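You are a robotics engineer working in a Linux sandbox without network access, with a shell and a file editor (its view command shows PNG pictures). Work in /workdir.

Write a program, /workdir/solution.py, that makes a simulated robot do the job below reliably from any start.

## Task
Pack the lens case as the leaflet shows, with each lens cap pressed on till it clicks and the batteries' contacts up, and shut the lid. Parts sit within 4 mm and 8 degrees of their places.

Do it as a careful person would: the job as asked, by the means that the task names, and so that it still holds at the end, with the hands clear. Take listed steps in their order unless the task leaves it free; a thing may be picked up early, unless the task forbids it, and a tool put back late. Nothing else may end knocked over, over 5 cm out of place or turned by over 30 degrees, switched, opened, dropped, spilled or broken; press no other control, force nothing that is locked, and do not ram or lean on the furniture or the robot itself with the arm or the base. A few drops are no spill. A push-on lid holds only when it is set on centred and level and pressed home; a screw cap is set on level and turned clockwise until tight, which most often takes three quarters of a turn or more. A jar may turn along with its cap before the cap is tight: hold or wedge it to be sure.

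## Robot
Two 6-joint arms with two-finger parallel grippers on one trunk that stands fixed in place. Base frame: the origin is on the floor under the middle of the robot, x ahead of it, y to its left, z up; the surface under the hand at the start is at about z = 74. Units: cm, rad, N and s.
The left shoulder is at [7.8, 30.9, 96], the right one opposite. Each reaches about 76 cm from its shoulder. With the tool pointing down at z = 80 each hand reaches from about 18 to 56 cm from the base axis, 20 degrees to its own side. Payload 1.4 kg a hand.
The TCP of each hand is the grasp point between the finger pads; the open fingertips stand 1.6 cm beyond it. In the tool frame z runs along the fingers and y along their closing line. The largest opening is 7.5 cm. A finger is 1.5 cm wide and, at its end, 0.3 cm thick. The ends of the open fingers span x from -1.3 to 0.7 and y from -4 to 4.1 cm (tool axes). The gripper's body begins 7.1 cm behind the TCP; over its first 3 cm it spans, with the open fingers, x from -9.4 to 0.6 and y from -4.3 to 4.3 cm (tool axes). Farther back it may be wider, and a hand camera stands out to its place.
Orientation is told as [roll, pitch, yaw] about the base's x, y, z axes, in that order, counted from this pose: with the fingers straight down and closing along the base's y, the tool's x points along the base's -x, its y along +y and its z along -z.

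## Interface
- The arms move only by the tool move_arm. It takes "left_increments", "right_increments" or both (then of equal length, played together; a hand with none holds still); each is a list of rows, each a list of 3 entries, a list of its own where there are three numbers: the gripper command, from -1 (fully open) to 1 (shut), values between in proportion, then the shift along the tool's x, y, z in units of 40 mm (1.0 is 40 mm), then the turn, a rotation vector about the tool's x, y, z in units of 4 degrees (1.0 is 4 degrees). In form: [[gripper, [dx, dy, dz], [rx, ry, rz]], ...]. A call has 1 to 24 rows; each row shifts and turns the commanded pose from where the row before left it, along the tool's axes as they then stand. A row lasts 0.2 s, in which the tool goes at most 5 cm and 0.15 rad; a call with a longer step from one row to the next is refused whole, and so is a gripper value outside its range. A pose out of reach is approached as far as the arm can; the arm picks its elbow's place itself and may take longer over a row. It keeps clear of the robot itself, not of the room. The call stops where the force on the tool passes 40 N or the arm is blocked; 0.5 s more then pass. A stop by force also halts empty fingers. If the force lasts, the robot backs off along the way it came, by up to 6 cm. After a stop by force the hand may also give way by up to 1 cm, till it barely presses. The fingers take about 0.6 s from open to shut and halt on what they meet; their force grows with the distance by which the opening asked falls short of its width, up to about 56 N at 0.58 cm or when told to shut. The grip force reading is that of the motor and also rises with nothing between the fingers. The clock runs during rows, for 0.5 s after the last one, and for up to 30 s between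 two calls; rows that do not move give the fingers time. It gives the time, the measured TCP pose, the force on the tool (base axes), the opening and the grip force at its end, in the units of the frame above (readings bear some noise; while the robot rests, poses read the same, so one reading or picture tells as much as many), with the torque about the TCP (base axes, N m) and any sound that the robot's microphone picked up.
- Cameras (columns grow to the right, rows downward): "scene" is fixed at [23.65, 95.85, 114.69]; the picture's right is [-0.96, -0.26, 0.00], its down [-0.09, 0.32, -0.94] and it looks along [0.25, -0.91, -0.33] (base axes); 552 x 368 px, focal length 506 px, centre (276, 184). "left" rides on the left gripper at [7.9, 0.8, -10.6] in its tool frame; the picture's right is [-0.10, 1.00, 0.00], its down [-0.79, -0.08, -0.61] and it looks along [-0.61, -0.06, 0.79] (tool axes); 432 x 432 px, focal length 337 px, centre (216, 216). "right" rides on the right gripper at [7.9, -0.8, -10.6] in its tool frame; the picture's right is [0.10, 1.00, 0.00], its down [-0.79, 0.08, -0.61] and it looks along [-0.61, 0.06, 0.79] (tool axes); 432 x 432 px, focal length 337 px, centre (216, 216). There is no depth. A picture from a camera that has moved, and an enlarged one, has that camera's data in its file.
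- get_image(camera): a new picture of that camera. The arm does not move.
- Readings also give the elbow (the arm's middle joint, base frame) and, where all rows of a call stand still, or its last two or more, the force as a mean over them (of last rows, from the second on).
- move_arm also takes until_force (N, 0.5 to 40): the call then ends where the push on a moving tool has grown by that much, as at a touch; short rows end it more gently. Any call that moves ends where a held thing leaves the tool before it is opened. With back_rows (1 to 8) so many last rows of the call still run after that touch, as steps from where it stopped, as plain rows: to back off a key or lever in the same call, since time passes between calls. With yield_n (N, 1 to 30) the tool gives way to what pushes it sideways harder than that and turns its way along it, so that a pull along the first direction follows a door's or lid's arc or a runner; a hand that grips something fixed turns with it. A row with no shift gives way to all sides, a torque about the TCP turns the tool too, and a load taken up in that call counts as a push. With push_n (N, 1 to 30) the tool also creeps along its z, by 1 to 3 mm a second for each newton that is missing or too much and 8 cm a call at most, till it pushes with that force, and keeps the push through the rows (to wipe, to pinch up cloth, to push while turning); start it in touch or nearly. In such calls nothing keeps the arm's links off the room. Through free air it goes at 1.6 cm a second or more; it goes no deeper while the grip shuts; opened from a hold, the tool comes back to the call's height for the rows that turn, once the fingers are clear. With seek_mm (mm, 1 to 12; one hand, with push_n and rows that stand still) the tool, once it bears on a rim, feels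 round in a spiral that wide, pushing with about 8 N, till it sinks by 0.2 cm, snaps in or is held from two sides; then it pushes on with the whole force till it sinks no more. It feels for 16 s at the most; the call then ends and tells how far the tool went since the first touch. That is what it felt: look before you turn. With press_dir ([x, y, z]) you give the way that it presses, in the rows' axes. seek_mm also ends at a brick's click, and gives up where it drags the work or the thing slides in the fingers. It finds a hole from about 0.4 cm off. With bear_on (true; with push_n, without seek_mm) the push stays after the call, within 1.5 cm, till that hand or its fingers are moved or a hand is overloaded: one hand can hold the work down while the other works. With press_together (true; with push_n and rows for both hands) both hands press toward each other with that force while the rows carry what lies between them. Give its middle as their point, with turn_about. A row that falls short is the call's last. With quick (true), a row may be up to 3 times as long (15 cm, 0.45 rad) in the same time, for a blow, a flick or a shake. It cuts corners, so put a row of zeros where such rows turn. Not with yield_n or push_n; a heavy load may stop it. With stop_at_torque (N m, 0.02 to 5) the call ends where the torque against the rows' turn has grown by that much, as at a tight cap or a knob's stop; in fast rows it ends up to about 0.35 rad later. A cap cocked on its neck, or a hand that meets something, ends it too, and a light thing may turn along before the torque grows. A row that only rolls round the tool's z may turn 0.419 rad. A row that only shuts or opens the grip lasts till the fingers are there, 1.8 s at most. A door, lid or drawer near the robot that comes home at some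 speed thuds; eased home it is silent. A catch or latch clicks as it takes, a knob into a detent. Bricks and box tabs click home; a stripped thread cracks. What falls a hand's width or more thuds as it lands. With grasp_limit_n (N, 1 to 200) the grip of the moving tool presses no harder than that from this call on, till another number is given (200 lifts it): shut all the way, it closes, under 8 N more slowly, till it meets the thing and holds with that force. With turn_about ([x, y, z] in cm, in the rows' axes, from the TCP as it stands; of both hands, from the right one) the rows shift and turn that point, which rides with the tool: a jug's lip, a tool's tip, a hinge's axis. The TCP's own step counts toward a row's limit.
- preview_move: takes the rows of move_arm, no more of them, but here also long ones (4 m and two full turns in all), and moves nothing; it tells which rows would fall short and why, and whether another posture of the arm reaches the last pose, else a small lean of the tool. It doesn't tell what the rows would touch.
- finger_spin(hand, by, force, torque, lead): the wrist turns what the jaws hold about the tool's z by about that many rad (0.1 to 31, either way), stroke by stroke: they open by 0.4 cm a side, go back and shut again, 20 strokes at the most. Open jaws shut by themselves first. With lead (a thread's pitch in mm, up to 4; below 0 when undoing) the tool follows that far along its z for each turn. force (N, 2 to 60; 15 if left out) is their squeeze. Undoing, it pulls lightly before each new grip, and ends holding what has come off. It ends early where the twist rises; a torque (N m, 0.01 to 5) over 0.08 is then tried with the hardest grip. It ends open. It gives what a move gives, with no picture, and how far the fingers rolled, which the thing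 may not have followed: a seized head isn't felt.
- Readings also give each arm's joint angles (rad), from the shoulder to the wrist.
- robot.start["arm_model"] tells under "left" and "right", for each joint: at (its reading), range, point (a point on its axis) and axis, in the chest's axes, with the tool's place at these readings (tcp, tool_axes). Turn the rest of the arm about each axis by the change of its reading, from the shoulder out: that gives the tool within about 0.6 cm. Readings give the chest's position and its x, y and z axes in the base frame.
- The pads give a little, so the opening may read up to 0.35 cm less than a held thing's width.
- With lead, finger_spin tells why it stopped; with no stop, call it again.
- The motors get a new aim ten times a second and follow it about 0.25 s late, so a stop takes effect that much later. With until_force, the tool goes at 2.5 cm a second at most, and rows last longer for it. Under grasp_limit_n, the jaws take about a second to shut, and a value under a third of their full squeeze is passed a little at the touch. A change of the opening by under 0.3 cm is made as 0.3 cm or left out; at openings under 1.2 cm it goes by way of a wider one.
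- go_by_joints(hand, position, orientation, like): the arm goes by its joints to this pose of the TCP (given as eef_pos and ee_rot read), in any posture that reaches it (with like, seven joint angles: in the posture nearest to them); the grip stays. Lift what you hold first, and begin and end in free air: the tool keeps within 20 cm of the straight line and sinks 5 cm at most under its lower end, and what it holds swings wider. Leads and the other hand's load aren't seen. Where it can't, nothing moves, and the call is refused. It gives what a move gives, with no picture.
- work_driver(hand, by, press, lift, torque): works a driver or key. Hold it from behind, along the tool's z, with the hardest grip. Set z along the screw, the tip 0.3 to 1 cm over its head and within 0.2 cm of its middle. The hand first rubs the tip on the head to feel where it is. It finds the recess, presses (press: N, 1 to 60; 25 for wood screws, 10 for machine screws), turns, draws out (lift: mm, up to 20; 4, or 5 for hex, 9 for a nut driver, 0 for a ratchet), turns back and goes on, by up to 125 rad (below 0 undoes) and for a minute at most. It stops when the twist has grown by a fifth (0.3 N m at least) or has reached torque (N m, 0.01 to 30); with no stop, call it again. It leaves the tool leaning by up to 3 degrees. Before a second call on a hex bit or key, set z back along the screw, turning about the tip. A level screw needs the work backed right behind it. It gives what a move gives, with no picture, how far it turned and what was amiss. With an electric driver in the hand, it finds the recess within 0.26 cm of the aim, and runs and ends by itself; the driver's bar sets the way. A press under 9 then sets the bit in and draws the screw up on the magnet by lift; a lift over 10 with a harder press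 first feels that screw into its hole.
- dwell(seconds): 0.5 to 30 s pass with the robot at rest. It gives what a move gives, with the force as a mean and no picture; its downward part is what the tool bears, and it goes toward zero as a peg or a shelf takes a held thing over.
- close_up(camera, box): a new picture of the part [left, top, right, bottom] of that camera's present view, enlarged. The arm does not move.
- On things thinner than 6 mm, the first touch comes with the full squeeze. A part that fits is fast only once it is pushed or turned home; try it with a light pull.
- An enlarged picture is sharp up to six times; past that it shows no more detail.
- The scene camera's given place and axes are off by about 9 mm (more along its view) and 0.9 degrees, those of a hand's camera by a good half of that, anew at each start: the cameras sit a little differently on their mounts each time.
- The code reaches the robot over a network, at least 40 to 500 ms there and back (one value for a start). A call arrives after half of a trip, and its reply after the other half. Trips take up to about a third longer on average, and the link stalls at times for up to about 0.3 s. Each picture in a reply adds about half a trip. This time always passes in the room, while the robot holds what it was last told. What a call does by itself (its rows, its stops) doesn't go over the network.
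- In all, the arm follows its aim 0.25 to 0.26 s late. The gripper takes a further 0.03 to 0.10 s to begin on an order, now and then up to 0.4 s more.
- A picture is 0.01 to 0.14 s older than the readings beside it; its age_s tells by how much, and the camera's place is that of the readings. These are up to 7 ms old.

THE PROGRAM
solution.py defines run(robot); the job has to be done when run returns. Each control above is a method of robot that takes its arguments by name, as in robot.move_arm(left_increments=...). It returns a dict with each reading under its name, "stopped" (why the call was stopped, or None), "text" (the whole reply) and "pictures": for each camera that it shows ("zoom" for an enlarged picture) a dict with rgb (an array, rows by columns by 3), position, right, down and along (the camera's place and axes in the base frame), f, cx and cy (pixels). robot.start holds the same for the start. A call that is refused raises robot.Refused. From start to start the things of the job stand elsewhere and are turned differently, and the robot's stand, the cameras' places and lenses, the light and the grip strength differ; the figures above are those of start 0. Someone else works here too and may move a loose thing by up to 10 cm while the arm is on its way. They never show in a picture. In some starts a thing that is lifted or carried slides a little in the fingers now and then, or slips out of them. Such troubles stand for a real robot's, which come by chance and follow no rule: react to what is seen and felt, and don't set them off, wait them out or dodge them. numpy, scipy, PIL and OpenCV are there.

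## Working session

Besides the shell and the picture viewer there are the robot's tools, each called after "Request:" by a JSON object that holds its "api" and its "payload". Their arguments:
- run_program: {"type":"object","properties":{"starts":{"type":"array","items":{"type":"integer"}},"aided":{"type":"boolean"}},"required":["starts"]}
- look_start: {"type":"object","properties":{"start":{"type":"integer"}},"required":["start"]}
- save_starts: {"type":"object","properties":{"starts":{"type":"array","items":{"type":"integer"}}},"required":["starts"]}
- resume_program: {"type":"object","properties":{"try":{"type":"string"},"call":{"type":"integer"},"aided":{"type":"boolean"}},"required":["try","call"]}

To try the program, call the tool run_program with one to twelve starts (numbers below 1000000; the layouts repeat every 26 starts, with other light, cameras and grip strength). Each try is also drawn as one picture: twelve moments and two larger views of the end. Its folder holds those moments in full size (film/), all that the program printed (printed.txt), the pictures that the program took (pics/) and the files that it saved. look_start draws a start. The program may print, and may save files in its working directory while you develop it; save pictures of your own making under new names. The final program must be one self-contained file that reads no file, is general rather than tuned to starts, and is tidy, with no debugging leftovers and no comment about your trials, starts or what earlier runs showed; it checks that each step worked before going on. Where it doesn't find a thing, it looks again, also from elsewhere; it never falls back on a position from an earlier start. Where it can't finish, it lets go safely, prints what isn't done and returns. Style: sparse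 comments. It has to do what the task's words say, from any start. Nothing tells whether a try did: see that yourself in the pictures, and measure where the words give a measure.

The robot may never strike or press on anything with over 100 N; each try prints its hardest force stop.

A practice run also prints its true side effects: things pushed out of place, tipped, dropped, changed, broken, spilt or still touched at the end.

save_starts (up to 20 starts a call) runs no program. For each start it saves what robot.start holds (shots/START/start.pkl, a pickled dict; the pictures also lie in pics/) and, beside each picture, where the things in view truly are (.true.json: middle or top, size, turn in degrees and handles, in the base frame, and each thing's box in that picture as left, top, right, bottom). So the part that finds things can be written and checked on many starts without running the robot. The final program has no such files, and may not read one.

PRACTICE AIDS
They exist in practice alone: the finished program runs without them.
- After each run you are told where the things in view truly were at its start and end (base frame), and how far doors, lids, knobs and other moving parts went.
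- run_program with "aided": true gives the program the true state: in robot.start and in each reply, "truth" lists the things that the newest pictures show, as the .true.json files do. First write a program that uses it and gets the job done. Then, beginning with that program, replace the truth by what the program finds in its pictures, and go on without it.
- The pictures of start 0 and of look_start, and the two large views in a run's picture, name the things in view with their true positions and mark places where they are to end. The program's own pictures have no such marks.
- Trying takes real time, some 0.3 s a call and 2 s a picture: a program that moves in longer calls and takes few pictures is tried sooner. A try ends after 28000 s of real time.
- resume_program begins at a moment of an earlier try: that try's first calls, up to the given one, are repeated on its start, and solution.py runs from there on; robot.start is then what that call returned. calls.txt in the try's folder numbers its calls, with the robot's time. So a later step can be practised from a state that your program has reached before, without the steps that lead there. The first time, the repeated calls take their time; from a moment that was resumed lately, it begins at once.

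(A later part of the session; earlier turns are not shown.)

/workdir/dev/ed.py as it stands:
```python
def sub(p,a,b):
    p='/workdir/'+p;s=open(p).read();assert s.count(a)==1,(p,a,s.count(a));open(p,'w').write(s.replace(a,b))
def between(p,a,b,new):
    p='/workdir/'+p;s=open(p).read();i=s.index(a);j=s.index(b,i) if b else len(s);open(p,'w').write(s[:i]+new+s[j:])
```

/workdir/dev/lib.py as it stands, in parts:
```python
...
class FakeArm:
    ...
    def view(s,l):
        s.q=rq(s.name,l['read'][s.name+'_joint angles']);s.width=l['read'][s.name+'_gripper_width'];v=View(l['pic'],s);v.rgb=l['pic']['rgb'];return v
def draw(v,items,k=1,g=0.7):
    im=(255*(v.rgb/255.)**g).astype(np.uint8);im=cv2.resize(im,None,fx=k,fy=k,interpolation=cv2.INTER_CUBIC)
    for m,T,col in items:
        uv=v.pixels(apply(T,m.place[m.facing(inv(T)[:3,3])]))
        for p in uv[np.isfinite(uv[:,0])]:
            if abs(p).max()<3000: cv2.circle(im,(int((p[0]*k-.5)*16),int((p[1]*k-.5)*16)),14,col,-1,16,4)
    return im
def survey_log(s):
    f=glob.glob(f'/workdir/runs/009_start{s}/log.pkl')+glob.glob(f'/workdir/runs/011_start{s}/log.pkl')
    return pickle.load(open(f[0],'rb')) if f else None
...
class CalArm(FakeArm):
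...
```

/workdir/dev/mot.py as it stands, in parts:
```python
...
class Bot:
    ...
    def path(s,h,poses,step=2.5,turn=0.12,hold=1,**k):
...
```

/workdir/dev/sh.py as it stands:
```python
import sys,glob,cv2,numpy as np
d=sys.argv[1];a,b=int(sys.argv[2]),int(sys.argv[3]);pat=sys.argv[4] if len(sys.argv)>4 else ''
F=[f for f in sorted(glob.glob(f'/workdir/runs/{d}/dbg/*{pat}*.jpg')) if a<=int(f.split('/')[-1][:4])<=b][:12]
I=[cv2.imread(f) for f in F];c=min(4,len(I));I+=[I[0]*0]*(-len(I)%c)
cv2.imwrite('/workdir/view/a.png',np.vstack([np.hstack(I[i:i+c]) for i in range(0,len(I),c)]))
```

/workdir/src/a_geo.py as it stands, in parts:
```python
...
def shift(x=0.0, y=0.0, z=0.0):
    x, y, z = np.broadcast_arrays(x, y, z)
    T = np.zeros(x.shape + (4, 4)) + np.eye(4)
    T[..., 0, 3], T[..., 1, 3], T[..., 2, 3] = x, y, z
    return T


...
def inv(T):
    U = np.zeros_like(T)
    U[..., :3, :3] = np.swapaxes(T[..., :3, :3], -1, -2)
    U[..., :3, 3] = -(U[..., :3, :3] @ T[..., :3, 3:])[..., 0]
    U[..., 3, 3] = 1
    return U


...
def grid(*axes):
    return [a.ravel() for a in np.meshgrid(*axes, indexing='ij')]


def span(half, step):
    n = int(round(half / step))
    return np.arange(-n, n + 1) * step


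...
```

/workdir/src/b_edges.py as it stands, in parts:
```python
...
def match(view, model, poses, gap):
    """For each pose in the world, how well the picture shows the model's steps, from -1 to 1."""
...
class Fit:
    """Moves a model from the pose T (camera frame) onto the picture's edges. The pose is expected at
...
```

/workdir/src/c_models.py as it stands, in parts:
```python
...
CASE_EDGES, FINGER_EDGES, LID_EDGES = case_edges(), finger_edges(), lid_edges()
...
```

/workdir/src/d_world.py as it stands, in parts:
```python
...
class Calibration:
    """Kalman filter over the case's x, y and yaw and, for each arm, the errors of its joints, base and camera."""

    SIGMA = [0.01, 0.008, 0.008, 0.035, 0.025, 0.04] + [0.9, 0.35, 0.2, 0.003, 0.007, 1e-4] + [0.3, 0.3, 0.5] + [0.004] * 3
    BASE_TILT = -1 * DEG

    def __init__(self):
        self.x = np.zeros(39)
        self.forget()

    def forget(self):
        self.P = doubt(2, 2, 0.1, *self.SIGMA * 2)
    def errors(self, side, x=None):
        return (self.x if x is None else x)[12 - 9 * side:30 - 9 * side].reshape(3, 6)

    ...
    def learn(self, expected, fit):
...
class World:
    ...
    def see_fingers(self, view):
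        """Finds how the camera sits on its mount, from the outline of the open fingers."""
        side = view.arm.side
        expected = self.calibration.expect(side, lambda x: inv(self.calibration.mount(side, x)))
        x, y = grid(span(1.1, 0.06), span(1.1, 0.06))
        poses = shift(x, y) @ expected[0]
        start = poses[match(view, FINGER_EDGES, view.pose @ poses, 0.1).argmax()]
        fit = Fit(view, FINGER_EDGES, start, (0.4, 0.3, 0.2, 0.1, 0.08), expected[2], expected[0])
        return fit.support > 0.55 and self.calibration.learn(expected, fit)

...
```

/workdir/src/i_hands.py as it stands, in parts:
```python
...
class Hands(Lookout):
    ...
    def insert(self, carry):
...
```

```bash
cd /workdir; head -c 5000 runs/023_start3/printed.txt; python dev/sh.py 024_start3 90 140
```

```text
[66 113s]   search True [] leaflet True
[66 113s] MOVE red lens left tilt 24 cost 2.1 from [55.06 17.47] err 0.24 SEAT
[70 153s] refit red lens m0.75 s0.85 moved [0.   0.28 0.03]
the grip on the red lens failed
[75 163s] RECOVER
[79 170s] MOVE yellow lens left tilt 32 cost 2.7 from [44.58 42.46] err 0.52 SEAT
[82 177s] refit yellow lens m0.94 s0.97 moved [-0.21  0.06  0.02]
the grip on the yellow lens failed
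[89 189s] RECOVER
[93 196s] MOVE white lens left tilt 0 cost 3.0 from [46.36 22.35] err 0.34 aside [28.07 17.64]
[96 202s] refit white lens m0.85 s0.96 moved [0.01 0.09 0.33]
[101 211s] hold s1.00 n65 w3.58 top [-0.07  0.29  0.85] turn [ 1.06 -0.47  0.01]
[103 215s] hold s0.97 n62 w3.58 top [-0.07  0.29  0.87] turn [ 0.42 -0.39  0.  ]
[108 224s] TEXT heard: thud
[109 226s] TEXT heard: thud, thud, thud
[110 226s] refit white lens m0.03 s0.20 moved [-0.36  0.28 -0.11]
the white lens is not where it was
[110 226s] RECOVER
[157 345s]   search False [('red lens', 2.05), ('yellow lens', 2.57), ('white lens', 'none')] leaflet True
[157 345s] MOVE lid left 65 0.8 [-15.5  -15.     0.     0.3    0.3   -0.4    0.45   1.57]
[168 379s]   lid 68.9 [68.7]
[182 422s] refit white lens NONE
[185 425s] refit white lens m0.03 s0.16 moved [ 0.01 -0.02  0.  ]
[223 536s]   search False [('red lens', 2.05), ('yellow lens', 2.57), ('white lens', 'none')] leaflet True
[223 536s] MOVE lid left 108 0.8 [-15.5  -15.     0.     0.3    0.3   -0.4    0.45   1.57]
[233 557s]   lid 108.0 [108.0]
[282 695s]   search False [('red lens', 2.05), ('yellow lens', 2.57), ('white lens', 'none')] leaflet True
[282 695s] MOVE lid left 65 0.8 [-15.5  -15.     0.     0.3    0.3   -0.4    0.45   1.57]
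[292 722s]   lid 67.7 [67.9]
[337 846s]   search False [('red lens', 2.05), ('yellow lens', 2.57), ('white lens', 'none')] leaflet True
[337 846s] MOVE lid left 108 0.8 [-15.5  -15.     0.     0.3    0.3   -0.4    0.45   1.57]
[347 870s]   lid 108.0 [108.0]
[362 903s] refit white lens m0.03 s0.20 moved [-0.07  0.28 -0.03]
[367 915s] refit white lens m0.04 s0.24 moved [ 0.03  0.81 -0.03]
[374 934s] refit white lens m0.04 s0.20 moved [ 0.28  1.33 -0.11]
[378 943s] refit white lens m0.05 s0.25 moved [ 0.42 -0.04  0.02]
[411 1032s]   search False [('red lens', 2.05), ('yellow lens', 2.57), ('white lens', 'none')] leaflet True
[411 1032s] MOVE green lens left tilt 40 cost 3.9 from [39.99 31.03] err 0.4 SEAT
[415 1040s] refit green lens m0.84 s0.97 moved [-0.37 -0.45 -0.07]
the grip on the green lens failed
[419 1049s] RECOVER
[423 1055s] MOVE red lens left tilt 24 cost 2.1 from [55.06 17.75] err 2.05 SEAT
[426 1060s] refit red lens m0.95 s0.96 moved [ 1.51 -0.19  0.01]
the red lens has moved
[426 1060s] RECOVER
[430 1066s] MOVE yellow lens left tilt 32 cost 2.7 from [44.36 42.53] err 2.57 SEAT
[433 1071s] refit yellow lens m0.96 s0.96 moved [1.55 0.89 0.03]
the yellow lens has moved
[433 1071s] RECOVER
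[437 1078s] MOVE green lens left tilt 40 cost 3.9 from [39.62 30.57] err 3.18 SEAT
[440 1082s] refit green lens m0.80 s0.92 moved [1.73 1.23 0.06]
the green lens has moved
[440 1082s] RECOVER
[444 1089s] MOVE red lens left tilt 24 cost 2.2 from [56.57 17.56] err 0.54 SEAT
[447 1094s] refit red lens m0.98 s0.99 moved [-0.12 -0.42  0.02]
the grip on the red lens failed
[452 1104s] RECOVER
[456 1110s] MOVE yellow lens left tilt 32 cost 2.6 from [45.91 43.42] err 0.87 SEAT
[459 1116s] refit yellow lens m0.97 s0.98 moved [ 0.05 -0.01 -0.02]
the grip on the yellow lens failed
[465 1127s] RECOVER
[469 1134s] MOVE green lens left tilt 40 cost 3.8 from [41.35 31.81] err 1.06 SEAT
[472 1137s] refit green lens m0.82 s0.97 moved [ 0.11  0.41 -0.09]
the grip on the green lens failed
[476 1147s] RECOVER
[480 1154s] MOVE red lens left tilt 24 cost 2.1 from [56.46 17.14] err 1.75 SEAT
[483 1159s] refit red lens NONE
the red lens is not where it was
[483 1159s] RECOVER
[492 1172s] refit red lens m0.81 s0.91 moved [ 0.22 -0.    0.28]
[530 1264s]   search False [('yellow lens', 2.58), ('green lens', 2.44), ('white lens', 'none')] leaflet True
[530 1264s] MOVE yellow lens left tilt 32 cost 2.6 from [45.96 43.41] err 2.58 SEAT
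[534 1274s] refit yellow lens m0.97 s0.99 moved [1.64 0.93 0.01]
the yellow lens has moved
[534 1274s] RECOVER
[538 1280s] MOVE green lens left tilt 40 cost 3.8 from [41.46 32.22] err 2.44 SEAT
[541 1284s] refit green lens m0.74 s0.87 moved [ 1.48  0.81 -0.03]
the green lens has moved
[541 1284s] RECOVER
[545 1291s] MOVE red lens left tilt 24 cost 2.1 from [49.62 22.12] err 0.52 SEAT
[548 1295s] refit red lens m0.79 s0.92 moved [-0.17  0.27 -0.22]
the grip on the red lens failed
[552 1304s] RECOVER
[556 1311s] MOVE yellow lens left tilt 32 cost 2.6 from [47.6  44.33] err 0.79 SEAT
[559 1316s] refit yellow lens m0.96 s0.99 moved [ 0.05 -0.04 -0.02]
the grip on the yellow lens failed
[565 1327s] RECOVER
[569 1334s] MOVE green lens left tilt 40 cost 3.7 from [42.93 33.02] err 0.76 SEAT
[572 1338s] refit green lens m0.79 s0.95 moved [ 0.02 -0.03  0.01]
the grip
```

View /workdir/view/a.png

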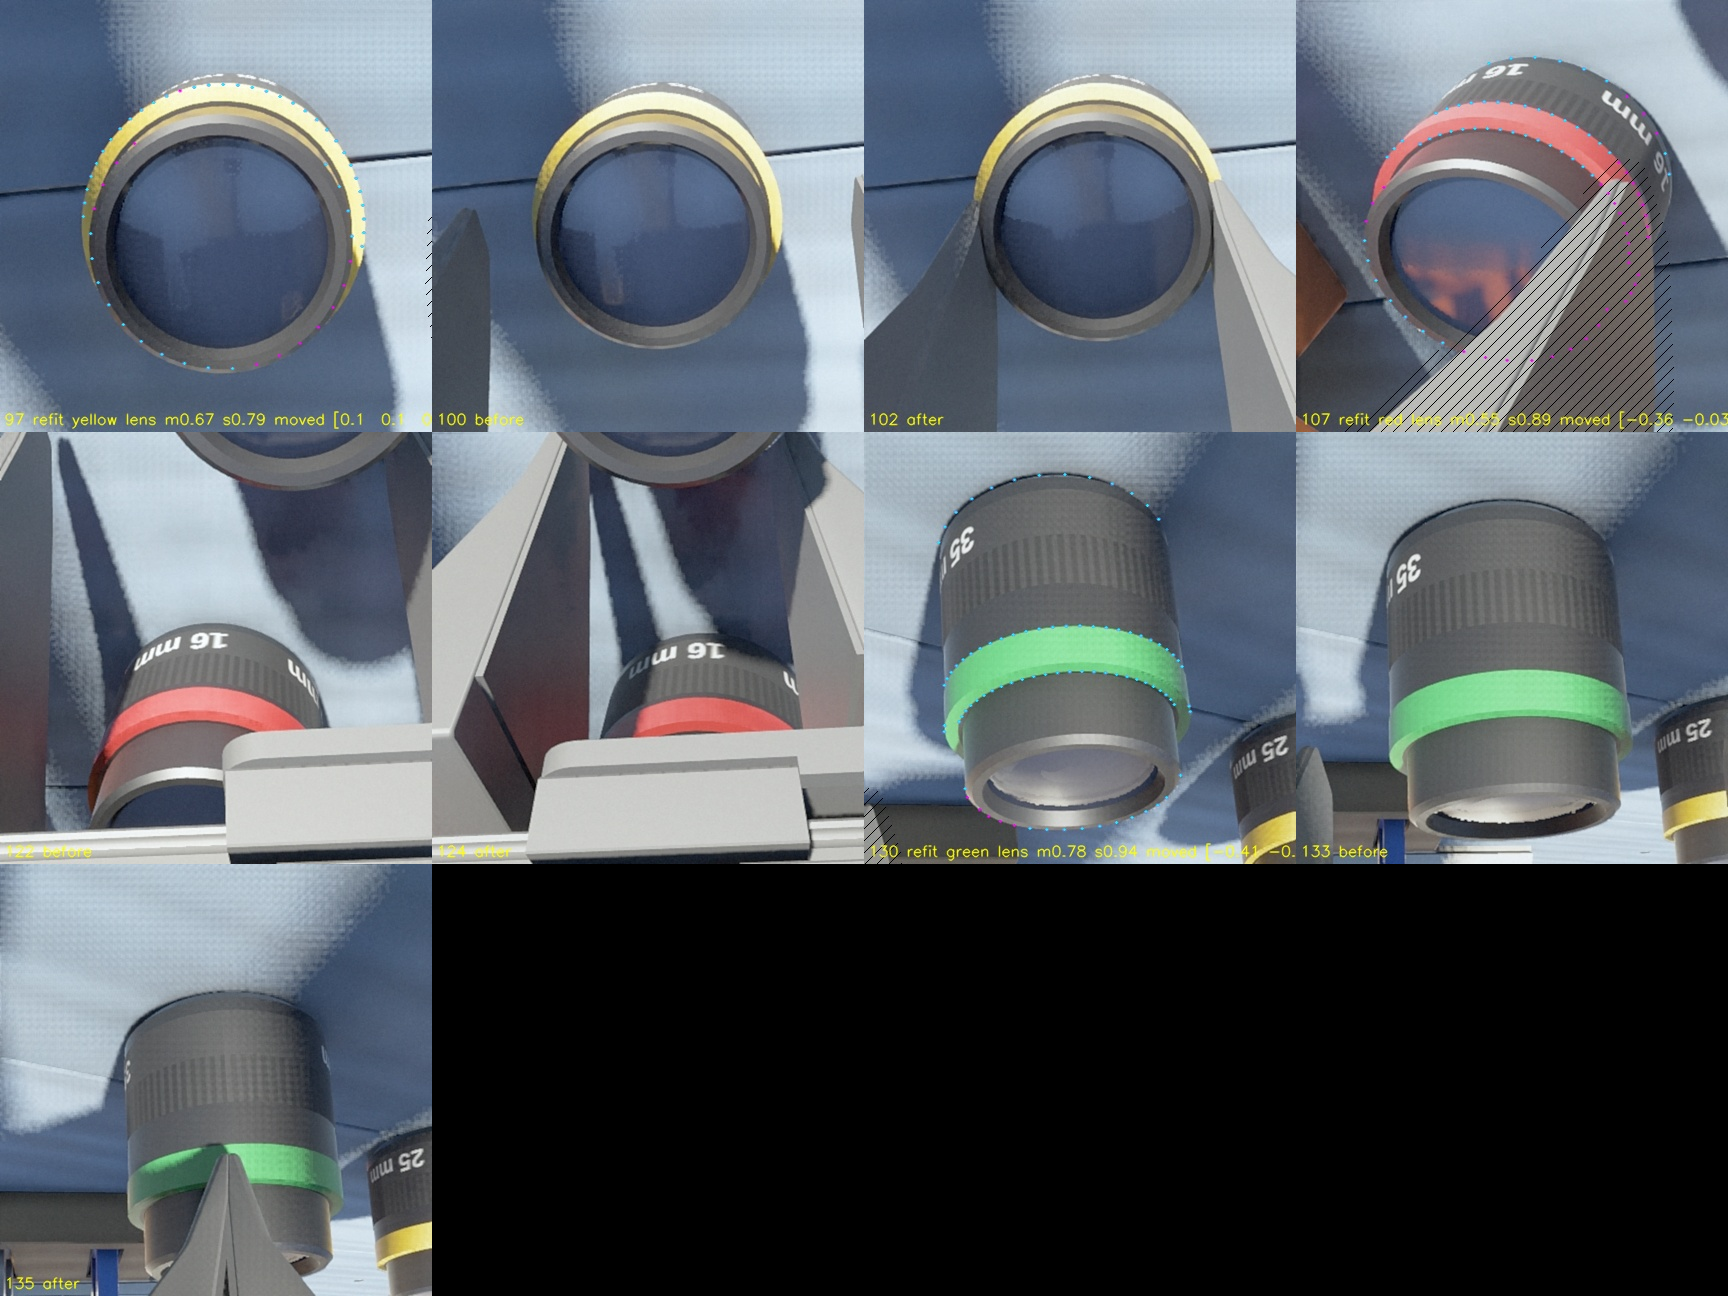

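```bash
cd /workdir; cat > dev/fing.py <<'E'
from lib import *
ims=[]
for s in (3,0,1):
  A=survey_log(s)
  for h in('left','right'):
    w=World();a=CalArm(h,w.calibration);L=[a.view(l) for l in A if l['cam']==h];m=copy.copy(L[0]);m.log=np.mean([x.log for x in L],0);m.rgb=np.mean([x.rgb for x in L],0)
    print(s,h,m.f,w.see_fingers(m),w.calibration.errors(a.side)[2],np.sqrt(np.diag(w.calibration.P))[24-9*a.side:30-9*a.side],m.width)
    im=draw(m,[(FINGER_EDGES,inv(a.mount),(255,0,255))],k=4)
    ims.append(im[600:1250,200:1560])
cv2.imwrite('/workdir/view/a.png',cv2.resize(np.vstack([np.hstack(ims[i:i+2]) for i in (0,2,4)]),None,fx=.7,fy=.7,interpolation=cv2.INTER_AREA)[...,::-1])
E
cd dev; python fing.py
```

```text
3 left 337.2 True [ 0.343  0.327  0.123 -0.002  0.001  0.001] [0.064 0.064 0.059 0.004 0.004 0.003] 7.5
3 right 337.2 True [ 0.557  0.127 -0.122 -0.001  0.002  0.003] [0.06  0.056 0.049 0.003 0.003 0.002] 7.5
0 left 337.2 True [-0.784  0.18  -0.703  0.001 -0.002  0.006] [0.06  0.056 0.05  0.003 0.003 0.002] 7.5
0 right 337.2 True [ 0.155  0.5    0.79   0.    -0.    -0.001] [0.062 0.056 0.049 0.003 0.004 0.002] 7.5
1 left 337.2 True [ 0.217 -0.15   0.324  0.     0.003  0.005] [0.06  0.056 0.049 0.003 0.003 0.002] 7.5
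1 right 337.2 True [ 0.159  0.441  0.386  0.001 -0.001 -0.003] [0.061 0.056 0.049 0.003 0.004 0.002] 7.5
```

View /workdir/view/a.png

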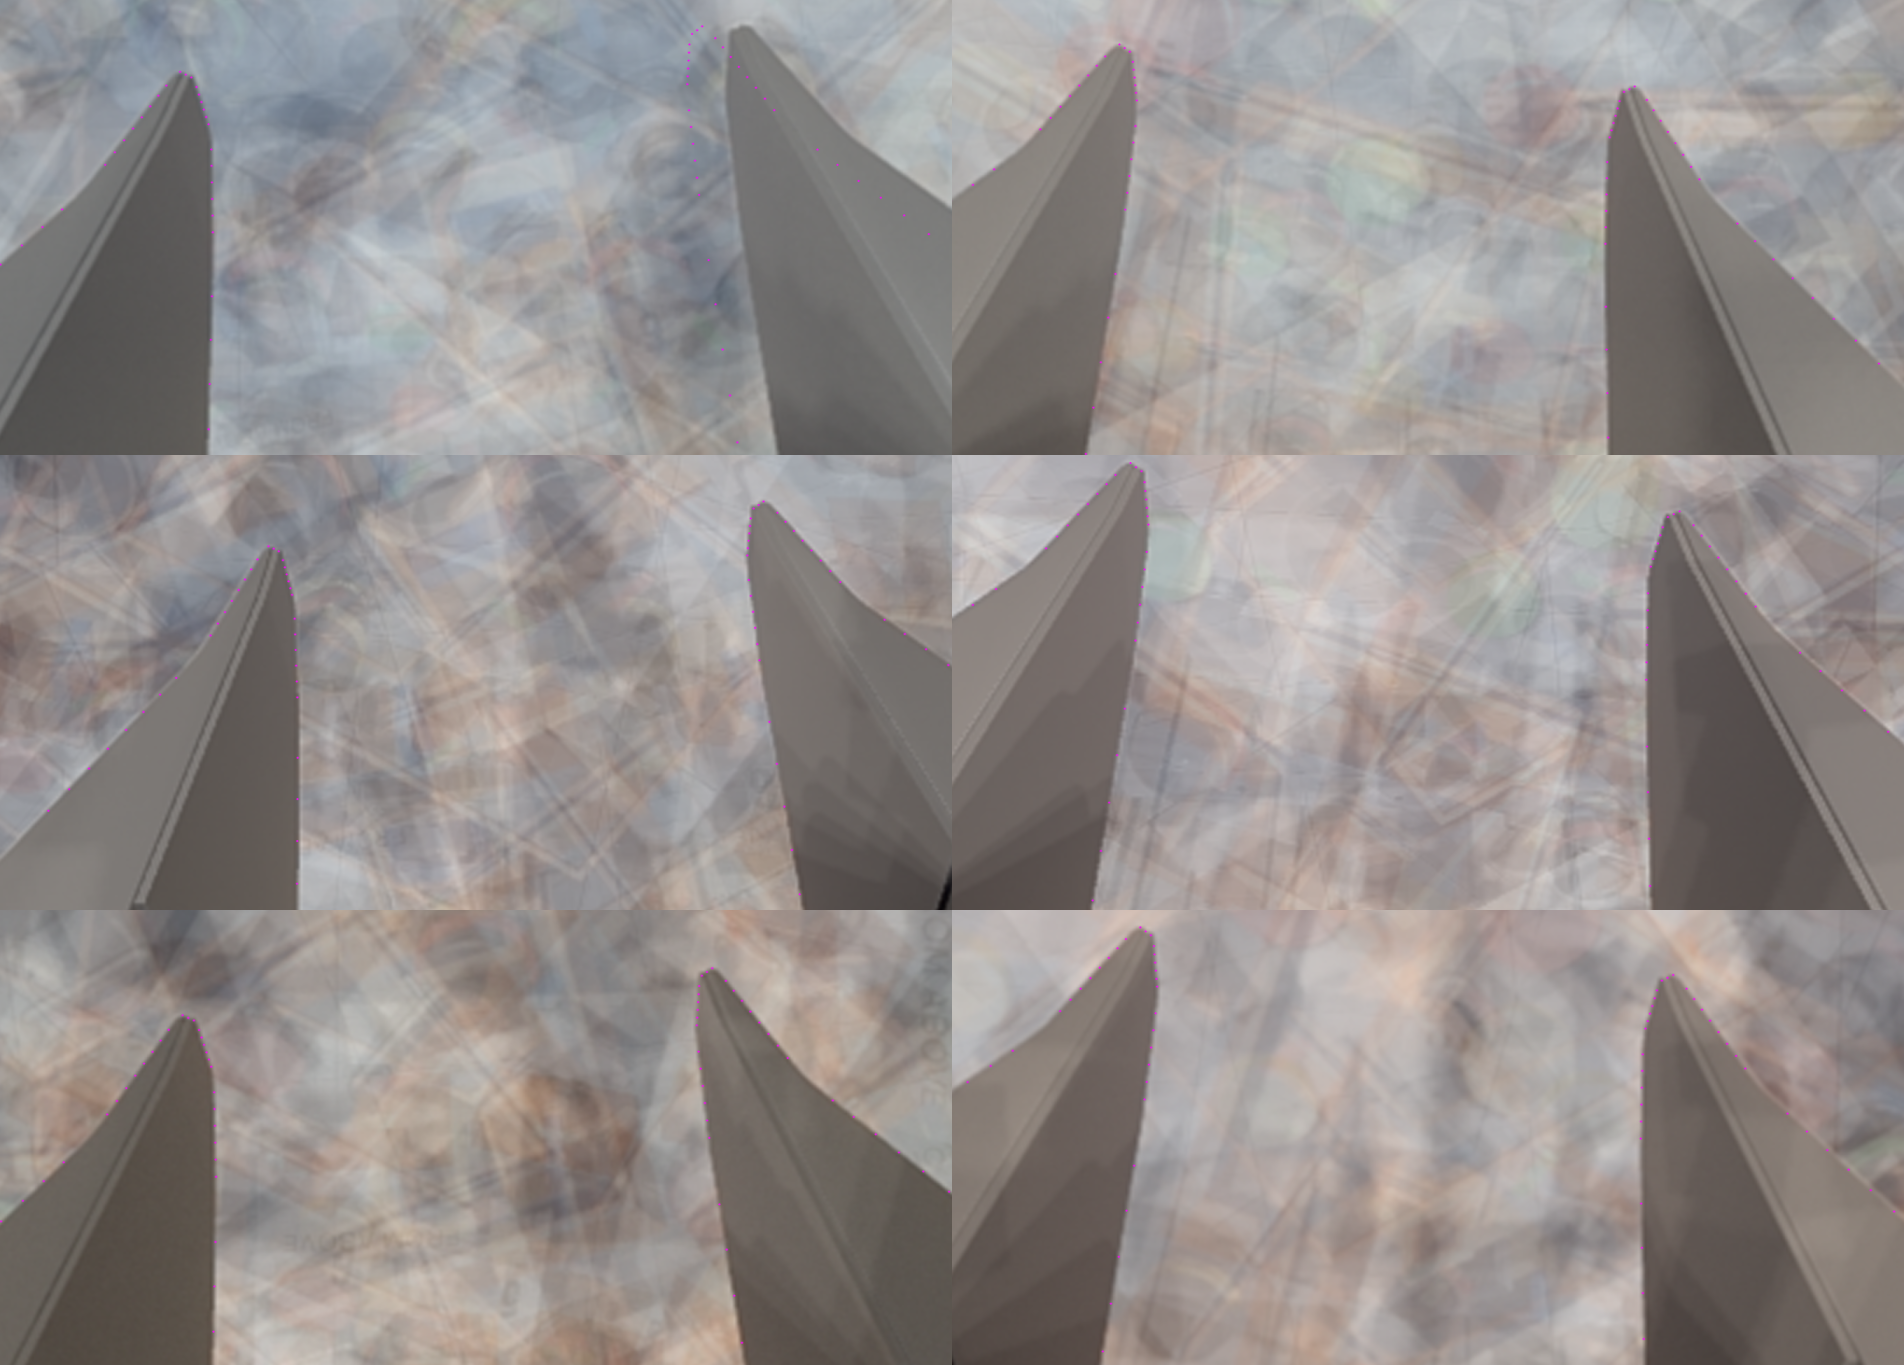

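```bash
cd /workdir; python - <<'E'
import sys;sys.path.insert(0,'dev')
from ed import *
sub('src/d_world.py','''        x, y = grid(span(1.1, 0.06), span(1.1, 0.06))
        poses = shift(x, y) @ expected[0]
        start = poses[match(view, FINGER_EDGES, view.pose @ poses, 0.1).argmax()]
        fit = Fit(view, FINGER_EDGES, start, (0.4, 0.3, 0.2, 0.1, 0.08), expected[2], expected[0])
        return fit.support > 0.55 and self.calibration.learn(expected, fit)''','''        poses = shift(*grid(span(1.6, 0.08), span(1.6, 0.08), span(2.4, 0.24))) @ expected[0]
        start = poses[match(view, FINGER_EDGES, view.pose @ poses, 0.1).argmax()]
        fit = Fit(view, FINGER_EDGES, start, (0.3, 0.2, 0.1, 0.08), expected[2], expected[0])
        return fit.support > 0.7 and self.calibration.learn(expected, fit)''')
sub('src/d_world.py','[0.3, 0.3, 0.5]','[0.35, 0.35, 0.65]')
E
cat > dev/fing.py <<'E'
from lib import *
_f=Fit.__init__
def ff(s,*a,**k):
    global LAST
    _f(s,*a,**k);LAST=s
Fit.__init__=ff
E_=[]
for s in range(26):
  A=survey_log(s)
  if not A: continue
  for h in('left','right'):
    w=World();a=CalArm(h,w.calibration);L=[a.view(l) for l in A if l['cam']==h];m=copy.copy(L[0]);m.log=np.mean([x.log for x in L],0)
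    t=time.time();ok=w.see_fingers(m);E_.append(w.calibration.errors(a.side)[2])
    print(s,h,m.f,ok,round(LAST.support,2),round(LAST.seen,2),w.calibration.errors(a.side)[2],round(time.time()-t,1))
print(np.mean(E_,0),np.std(E_,0))
E
cd dev; python fing.py
```

```text
0 left 337.2 True 1.0 1.0 [-0.792  0.183 -0.706  0.001 -0.001  0.006] 0.2
0 right 337.2 True 0.99 0.99 [ 0.157  0.504  0.792  0.    -0.    -0.001] 0.2
1 left 337.2 True 1.0 1.0 [ 0.219 -0.152  0.326 -0.     0.003  0.005] 0.2
1 right 337.2 True 0.97 1.0 [ 0.16   0.444  0.387  0.001 -0.001 -0.003] 0.2
2 left 337.2 True 0.99 1.0 [ 0.271 -0.041 -0.59  -0.002  0.001  0.002] 0.2
2 right 337.2 True 1.0 1.0 [-0.217  0.306 -0.282  0.001 -0.002  0.001] 0.2
3 left 337.2 True 1.0 0.99 [ 0.053  0.22   1.175  0.     0.001 -0.001] 0.2
3 right 337.2 True 1.0 1.0 [ 0.563  0.129 -0.123 -0.001  0.001  0.003] 0.2
4 left 337.2 True 1.0 1.0 [ 0.08  -0.11   0.426  0.001  0.     0.003] 0.2
4 right 337.2 True 0.97 1.0 [ 0.066 -0.232  0.263 -0.    -0.001 -0.   ] 0.2
5 left 337.2 True 0.99 1.0 [ 0.052 -0.452 -0.501  0.002  0.004  0.002] 0.2
5 right 337.2 True 0.99 1.0 [ 0.097 -0.213  0.484  0.002 -0.003 -0.003] 0.2
6 left 337.2 True 1.0 1.0 [-0.166 -0.418 -0.045  0.002  0.    -0.001] 0.2
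6 right 337.2 True 1.0 0.99 [-0.374  0.361  0.704  0.001 -0.001  0.005] 0.2
7 left 337.2 True 1.0 0.96 [-0.289 -0.271  1.313  0.001 -0.002 -0.002] 0.2
7 right 337.2 True 0.96 1.0 [-0.056  0.088 -0.601 -0.001  0.001  0.006] 0.2
8 left 337.2 True 1.0 1.0 [-0.299 -0.233  0.165  0.003 -0.001 -0.005] 0.2
8 right 337.2 True 1.0 1.0 [ 0.504  0.048 -0.936 -0.003  0.002 -0.   ] 0.2
9 left 337.2 True 1.0 0.99 [-0.398  0.405  0.358 -0.001  0.001  0.004] 0.2
9 right 337.2 True 1.0 1.0 [ 0.246 -0.001  0.226 -0.001 -0.     0.001] 0.2
10 left 337.2 True 1.0 0.97 [ 0.189 -0.089  1.366 -0.001  0.003  0.004] 0.2
10 right 337.2 True 1.0 0.97 [ 0.467  0.164  1.034 -0.001 -0.001 -0.006] 0.2
11 left 337.2 True 1.0 0.99 [-0.208 -0.17   0.547 -0.001  0.002  0.005] 0.2
11 right 337.2 True 1.0 1.0 [ 0.235 -0.066  0.323  0.001 -0.    -0.001] 0.2
12 left 337.2 True 1.0 1.0 [-0.517 -0.006 -0.185 -0.002 -0.002  0.001] 0.2
12 right 337.2 True 1.0 1.0 [-0.107 -0.37  -0.289 -0.    -0.004 -0.005] 0.2
13 left 337.2 True 0.99 1.0 [-0.075  0.077 -0.273 -0.     0.002  0.004] 0.2
13 right 337.2 True 0.88 1.0 [ 0.079 -0.192 -0.112 -0.001  0.001  0.002] 0.2
14 left 337.2 True 1.0 1.0 [ 0.187 -0.508  0.176  0.     0.001 -0.004] 0.3
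14 right 337.2 True 1.0 1.0 [ 0.337 -0.828 -1.049  0.003  0.001 -0.002] 0.2
15 left 337.2 True 0.99 0.99 [-0.36   0.22   0.285 -0.002 -0.     0.001] 0.2
15 right 337.2 True 1.0 1.0 [ 0.068 -0.145 -0.256 -0.    -0.002 -0.002] 0.2
16 left 337.2 True 0.99 1.0 [-0.063  0.126 -0.394  0.001  0.001  0.004] 0.2
16 right 337.2 True 0.99 0.99 [-0.374  0.294  0.907 -0.     0.001  0.006] 0.2
17 left 337.2 True 1.0 1.0 [ 0.317 -0.023  0.034  0.001  0.002  0.   ] 0.2
17 right 337.2 True 0.99 1.0 [ 0.32   0.073 -0.337  0.    -0.002 -0.001] 0.1
18 left 337.2 True 0.99 1.0 [ 0.444 -0.102  0.325 -0.001  0.001  0.002] 0.2
18 right 337.2 True 1.0 0.99 [ 0.441 -0.391  0.25   0.001 -0.001 -0.004] 0.2
19 left 337.2 True 0.95 0.99 [-0.341  0.277  0.443 -0.001 -0.002 -0.008] 0.2
19 right 337.2 True 1.0 1.0 [-0.195  0.025 -0.765  0.    -0.001  0.001] 0.2
20 left 337.2 True 1.0 0.99 [-0.283 -0.23   0.647 -0.     0.    -0.004] 0.2
20 right 337.2 True 1.0 1.0 [ 0.023 -0.723 -0.112  0.001 -0.003 -0.002] 0.2
21 left 337.2 True 1.0 1.0 [-0.172 -0.268  0.013 -0.001  0.001  0.   ] 0.2
21 right 337.2 True 0.99 1.0 [-0.358 -0.238  0.053  0.001 -0.005 -0.002] 0.2
23 left 337.2 True 1.0 1.0 [-0.039 -0.113  0.684  0.     0.002  0.002] 0.2
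23 right 337.2 True 1.0 1.0 [-0.48   0.22   0.03  -0.003 -0.001  0.002] 0.2
24 left 337.2 True 0.99 1.0 [-0.008  0.158  0.118 -0.003  0.001 -0.001] 0.2
24 right 337.2 True 0.99 1.0 [ 0.071 -0.25   0.487  0.003  0.001  0.003] 0.2
[-0.011 -0.052  0.141 -0.    -0.     0.   ] [0.299 0.286 0.553 0.001 0.002 0.003]
```

```bash
cd /workdir; grep -n -A28 "MOVE white cap" runs/023_start0/printed.txt | head -50;  grep -n -A28 "MOVE white cap" runs/023_start22/printed.txt | head -40; grep -B1 -A9 "MOVE .* cap" runs/023_start1/printed.txt | head -70; ls runs/023_start0/dbg | awk -F_ '$1>=300 && $1<=380' | tr '\n' ' '
```

```text
80:[332 586s] MOVE white cap right tilt 16 cost 2.8 from [ 58.91 -17.35] err 0.27 SEAT
81-[336 596s] refit white cap m0.88 s0.97 moved [0.32 0.49 0.21]
82-[341 604s] hold s0.38 n15 w4.14 top [-0.04 -0.1   1.05] turn [0. 0. 0.]
83-[345 615s] hold s0.44 n18 w4.14 top [0.4  0.02 0.36] turn [  0.07 -21.23   0.09]
84-[345 615s]   sight unseen 0 est [-0.61 -0.11  4.23] TRUE [-0.3  -0.23  3.2 ] yaw 0 tilt [1]
85-the white cap has swung in the fingers
86-[345 615s] RECOVER
87-[349 619s] hold s0.63 n27 w4.14 top [0.29 0.22 0.55] turn [ 0.14 -0.64  0.24]
88-there is nowhere to put the white cap
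89-[349 619s] RECOVER
90-[351 620s] hold s0.65 n28 w4.14 top [0.23 0.27 0.74] turn [ 0.11 -0.74  0.19]
91-there is nowhere to put the white cap
92-[351 620s] RECOVER
93-[353 622s] hold s0.40 n17 w4.14 top [0.22 0.27 0.78] turn [ 0.07 -0.41  0.13]
94-there is nowhere to put the white cap
95-[353 622s] RECOVER
96-[355 623s] hold s0.52 n23 w4.14 top [0.22 0.27 0.77] turn [ 0.15 -0.25  0.26]
97-there is nowhere to put the white cap
98-[355 623s] RECOVER
99-[357 624s] hold s0.50 n22 w4.14 top [0.2  0.27 0.82] turn [ 0.12 -0.15  0.22]
100-there is nowhere to put the white cap
101-[357 624s] RECOVER
102-[359 626s] hold s0.57 n25 w4.14 top [0.2  0.26 0.8 ] turn [0.11 0.1  0.2 ]
103-there is nowhere to put the white cap
104-[359 626s] RECOVER
105-[361 627s] hold s0.58 n26 w4.14 top [0.19 0.26 0.82] turn [0.1  0.03 0.19]
106-there is nowhere to put the white cap
107-[361 627s] RECOVER
108-[363 628s] hold s0.29 n13 w4.14 top [0.17 0.28 0.83] turn [0.11 0.32 0.22]
73:[313 612s] MOVE white cap left tilt 16 cost 3.5 from [56.12  2.07] err 0.91 SEAT
74-[317 626s] refit white cap m1.00 s1.00 moved [-0.06 -0.82  0.12]
75-[333 645s] hold s0.95 n35 w4.17 top [-0.15  0.03  1.18] turn [0.08 0.21 0.05]
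76-[338 659s] hold s0.50 n17 w4.17 top [-0.24  0.03  1.34] turn [-0.01  0.28 -0.01]
77-[338 659s]   sight unseen 1 est [0.04 0.07 3.24] TRUE [0.15 0.   3.2 ] yaw 0 tilt [0]
78-[343 663s] hold s0.52 n24 w4.17 top [-0.25  0.01  1.38] turn [-0.28 -0.84 -0.17]
79-[343 663s]   sight unseen 2 est [-0.21 -0.07  1.79] TRUE [-0.05 -0.11  1.7 ] yaw 0 tilt [1]
80-the case is not where it was
81-[343 663s] RECOVER
82-[348 669s] hold s0.48 n20 w4.17 top [0.05 0.06 1.  ] turn [  0.05 -23.94   0.05]
83-there is nowhere to put the white cap
84-[348 669s] RECOVER
85-[351 672s] hold s0.45 n19 w4.17 top [0.02 0.05 1.06] turn [-0.01  0.1  -0.01]
86-there is nowhere to put the white cap
87-[351 672s] RECOVER
88-[354 675s] hold s0.45 n19 w4.17 top [0.01 0.05 1.09] turn [-0.01  0.17 -0.02]
89-there is nowhere to put the white cap
90-[354 675s] RECOVER
91-[357 678s] hold s0.45 n19 w4.17 top [-0.03  0.05  1.15] turn [-0.05 -0.06 -0.1 ]
92-there is nowhere to put the white cap
93-[357 678s] RECOVER
94-[360 680s] hold s0.50 n21 w4.17 top [0.01 0.03 1.09] turn [-0.08  0.25 -0.16]
95-there is nowhere to put the white cap
96-[360 680s] RECOVER
97-[363 683s] hold s0.50 n21 w4.17 top [0.   0.02 1.1 ] turn [-0.06  0.04 -0.12]
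98-there is nowhere to put the white cap
99-[363 683s] RECOVER
100-[368 689s] hold s0.57 n24 w4.17 top [-0.07  0.02  1.24] turn [ 0.01 -0.12  0.03]
101-there is nowhere to put the white cap
[235 408s]   IN True h 0.11  [0.5 1.2 3.6]
[238 412s] MOVE green cap right tilt 8 cost 1.3 from [ 27.25 -48.14] err 0.6 SEAT
[242 421s] refit green cap m1.00 s1.00 moved [-0.35  0.06  0.15]
[247 428s] hold s0.65 n26 w4.58 top [-0.16  0.03  1.32] turn [0.29 0.34 0.09]
[251 436s] hold s0.78 n31 w4.58 top [-0.14  0.05  1.34] turn [ 0.08 -1.46  0.  ]
[251 436s]   sight unseen 0 est [-0.17  0.4   3.46] TRUE [0.02 0.37 3.4 ] yaw 0 tilt [1]
[254 437s] hold s0.87 n34 w4.58 top [-0.15  0.04  1.4 ] turn [-0.06 -1.2  -0.04]
[254 437s]   sight unseen 0 est [ 0.19 -0.14  2.19] TRUE [ 0.33 -0.13  2.2 ] yaw 0 tilt [2]
[258 445s] TEXT heard: snap
[258 445s]   IN True h -0.36 heard: snap [ 0.   0.4 10.2]
[261 450s] MOVE yellow cap right tilt 0 cost 1.5 from [ 47.47 -36.57] err 0.37 SEAT
[265 459s] refit yellow cap m0.46 s0.78 moved [0.07 0.07 0.17]
[270 466s] hold s0.85 n34 w4.97 top [0.01 0.03 1.  ] turn [-1.45  0.73 -0.03]
[274 475s] hold s0.90 n35 w4.97 top [ 0.05 -0.    0.96] turn [ 1.61 -0.71 -0.05]
[274 475s]   sight unseen 0 est [0.27 0.31 3.43] TRUE [0.22 0.25 3.1 ] yaw 0 tilt [1]
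[277 477s] hold s0.90 n36 w4.97 top [0.05 0.   0.94] turn [0.59 1.32 0.03]
[277 477s]   sight unseen 0 est [-0.05  0.14  2.1 ] TRUE [-0.08  0.04  1.9 ] yaw 0 tilt [0]
[283 486s] TEXT heard: snap
[283 486s]   IN True h -0.11 heard: snap [-2.3 -3.1  8.1]
[286 491s] MOVE white cap right tilt 8 cost 1.6 from [ 27.08 -34.83] err 0.3 SEAT
[289 497s] refit white cap m1.00 s1.00 moved [-0.18  0.14  0.03]
[294 504s] hold s0.97 n37 w4.19 top [-0.04  0.01  0.99] turn [0.01 0.03 0.  ]
[297 509s] hold s1.00 n38 w4.19 top [-0.03  0.01  0.98] turn [-0.01  0.06 -0.  ]
[297 509s]   sight unseen 0 est [0.08 0.42 3.51] TRUE [0.02 0.4  3.3 ] yaw 0 tilt [1]
[300 511s] hold s0.95 n36 w4.19 top [-0.04  0.01  0.99] turn [-0.02 -0.2  -0.01]
[300 511s]   sight unseen 0 est [-0.01 -0.17  2.3 ] TRUE [-0.07 -0.21  2.1 ] yaw 0 tilt [1]
[307 520s] TEXT heard: snap
[307 520s]   IN True h -0.13 heard: snap [-2.  -1.   9.7]
[310 525s] MOVE red cap right tilt 16 cost 2.6 from [ 35.41 -23.88] err 0.19 SEAT
[313 531s] refit red cap m1.00 s1.00 moved [ 0.14 -0.16  0.05]
[319 540s] hold s0.96 n44 w5.4 top [-0.07  0.01  1.1 ] turn [ 0.51 -1.08 -0.33]
[323 547s] hold s0.67 n31 w5.4 top [-0.07  0.01  1.17] turn [ 0.29  0.51 -0.17]
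[323 547s]   sight unseen 0 est [ 0.35 -0.02  2.94] TRUE [0.42 0.02 2.8 ] yaw 0 tilt [2]
[327 549s] hold s0.74 n34 w5.4 top [-0.08  0.01  1.15] turn [ 0.04  0.07 -0.03]
[327 549s]   sight unseen 0 est [-0.03  0.08  1.86] TRUE [0.02 0.11 1.7 ] yaw 0 tilt [1]
[331 558s] TEXT heard: snap
[331 558s]   IN True h -0.26 heard: snap [0.1 0.7 9.4]
[334 563s] MOVE orange filter left tilt 8 cost 1.4 from [52.67 21.6 ] err 0.08 SEAT
0310_refit.jpg 0315_hold.jpg 0319_hold.jpg 0323_hold.jpg 0336_refit.jpg 0341_hold.jpg 0345_hold.jpg 0349_hold.jpg 0351_hold.jpg 0353_hold.jpg 0355_hold.jpg 0357_hold.jpg 0359_hold.jpg 0361_hold.jpg 0363_hold.jpg 0365_hold.jpg 0367_hold.jpg 0369_hold.jpg 0371_hold.jpg 0373_hold.jpg 0375_hold.jpg 0377_hold.jpg 0379_hold.jpg 
```

```bash
cd /workdir; python - <<'E'
import cv2,numpy as np
F=['023_start0/dbg/0315_hold','023_start0/dbg/0323_hold','023_start0/dbg/0341_hold','023_start0/dbg/0345_hold','023_start22/dbg/0333_hold','023_start22/dbg/0338_hold','023_start22/dbg/0343_hold','023_start22/dbg/0348_hold','023_start1/dbg/0247_hold','023_start1/dbg/0254_hold','023_start1/dbg/0297_hold','023_start1/dbg/0323_hold']
I=[cv2.imread(f'runs/{f}.jpg') for f in F]
cv2.imwrite('view/a.png',np.vstack([np.hstack(I[i:i+4]) for i in (0,4,8)]))
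E
ls runs/023_start22/pics | sed -n '1,6p;150,170p'; du -sh runs; df -h /workdir
```

```text
000_left.json
000_left.png
000_right.json
000_right.png
000_scene.json
000_scene.png
233_left.png
234_zoom.json
234_zoom.png
247_zoom.json
247_zoom.png
253_zoom.json
253_zoom.png
256_left.json
256_left.png
257_zoom.json
257_zoom.png
259_left.json
259_left.png
260_zoom.json
260_zoom.png
272_zoom.json
272_zoom.png
278_zoom.json
278_zoom.png
282_right.json
282_right.png
1.3G	runs
Filesystem      Size  Used Avail Use% Mounted on
/dev/vda        252G  2.9G   79G   4% /
```

View /workdir/view/a.png

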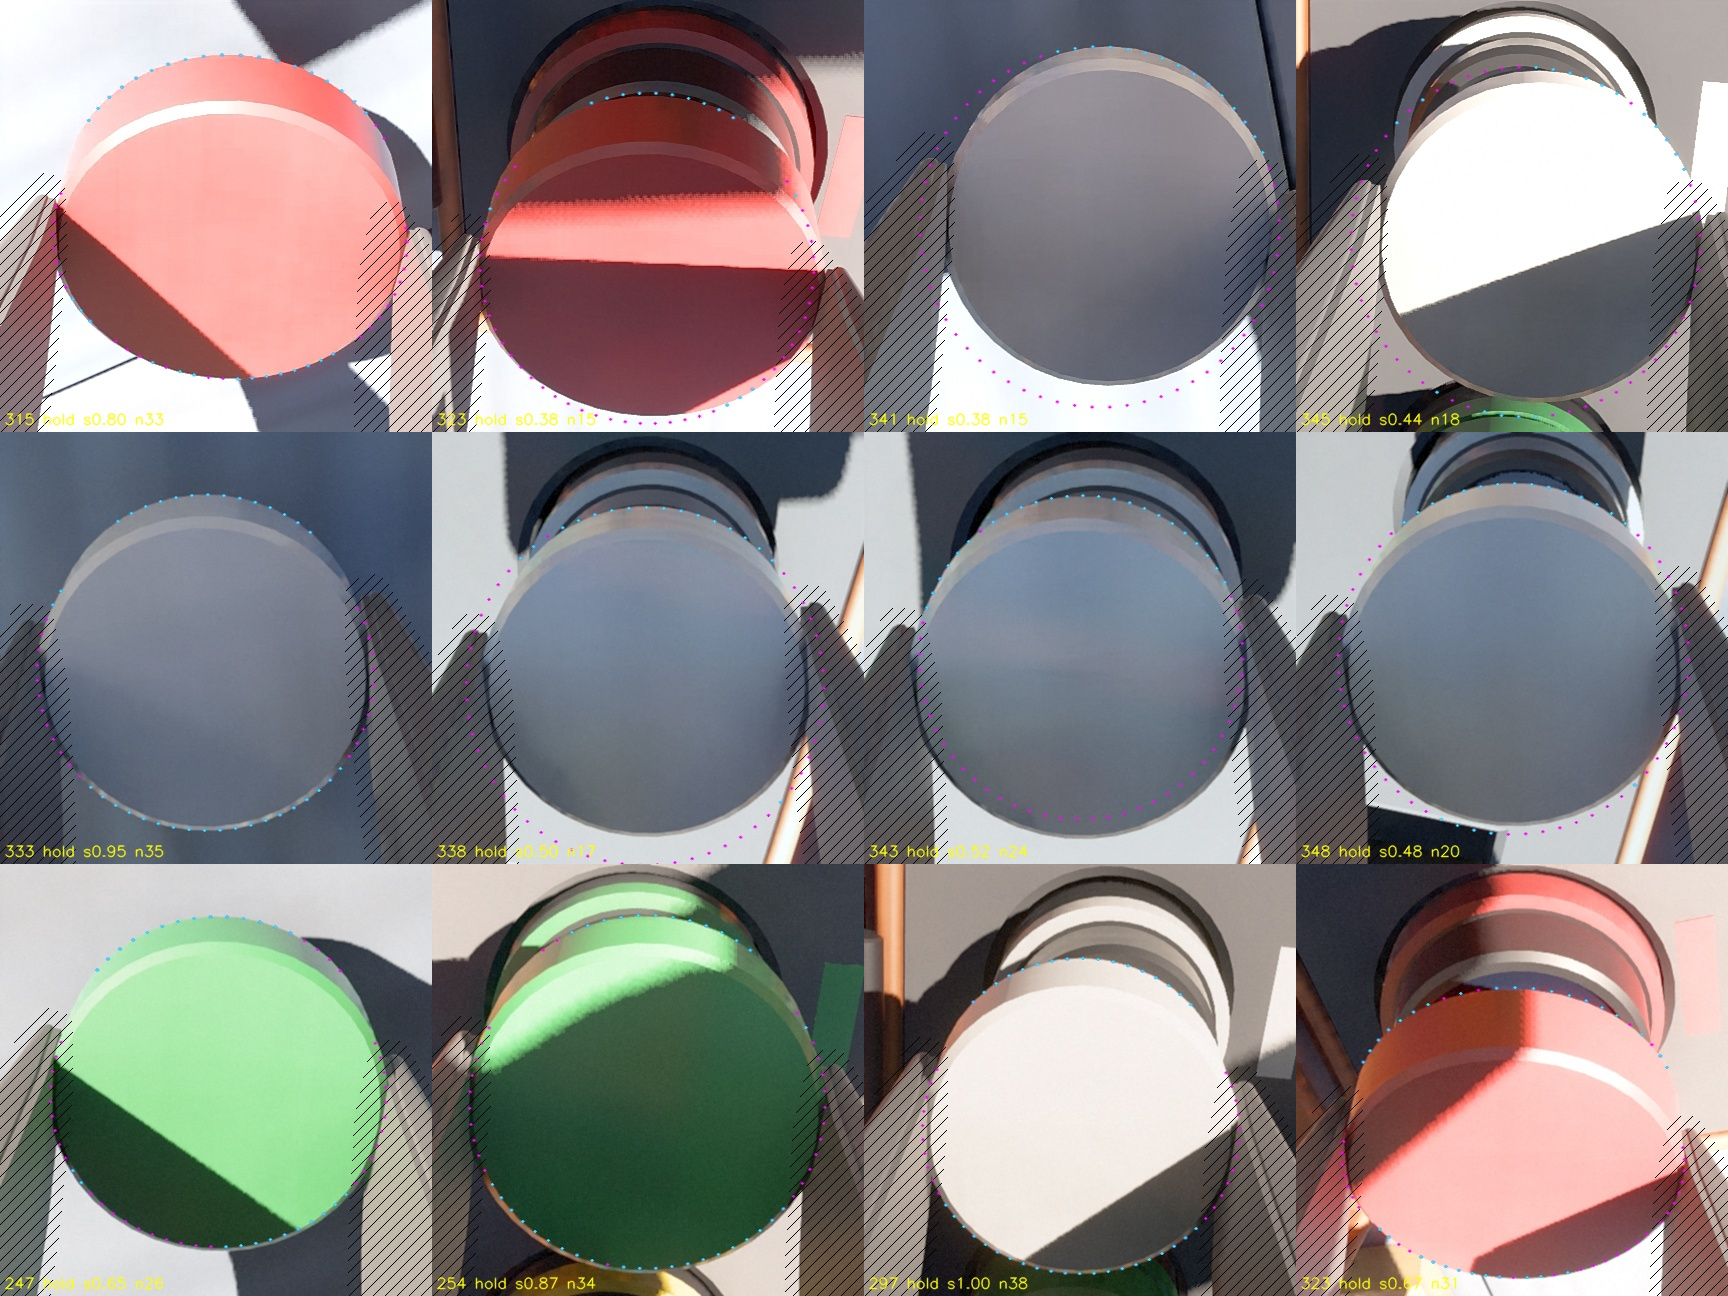

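```bash
cd /workdir/dev; cat table.py; python table.py 0 3 5 7 10 14 19 21 23 24 12 16 2>&1 | tail -3; ls -t ../view | head -3
```

```text
from lib import *
ims=[]
xs,ys=np.meshgrid(np.arange(95,5,-0.4),np.arange(75,-75,-0.4),indexing='ij');P=np.c_[xs.ravel(),ys.ravel(),0*xs.ravel()+74]
for s in range(26):
    st=pickle.load(open(f'/workdir/shots/{s}/start.pkl','rb'));acc=[]
    pics=[l['pic'] for l in survey_log(s) or []]+[st['pictures'][k] for k in('left','right')]
    for p in pics:
        X=(P-p['position'])@np.c_[p['right'],p['down'],p['along']];uv=(X[:,:2]/np.maximum(X[:,2:],1e-3)*p['f']+[p['cx'],p['cy']]).reshape(*xs.shape,2).astype(np.float32)
        im=np.asarray(p['rgb'],np.float32).copy();im[250:]=np.nan;im[170:,:150]=np.nan;im[170:,280:]=np.nan
        acc.append(cv2.remap(im,uv[...,0],uv[...,1],1,borderValue=(np.nan,)*3))
    import warnings;warnings.simplefilter('ignore')
    im=np.nan_to_num(np.nanmedian(acc,0)).astype(np.uint8).copy()
    for x in (20,30): cv2.line(im,(0,int((95-x)/.4)),(375,int((95-x)/.4)),(255,255,0),1)
    for t in truth_db()[s]: cv2.circle(im,(int((75-t['centre'][1])/.4),int((95-t['centre'][0])/.4)),2,(255,0,255),-1)
    cv2.putText(im,str(s),(3,18),0,.6,(255,255,255),2);ims.append(im)
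ims+=[ims[0]*0]*4
cv2.imwrite('/workdir/view/a.png',np.vstack([np.hstack(ims[i:i+5]) for i in range(0,30,5)])[:1350,:,::-1])
a.png
b.png
ortho.npy
```

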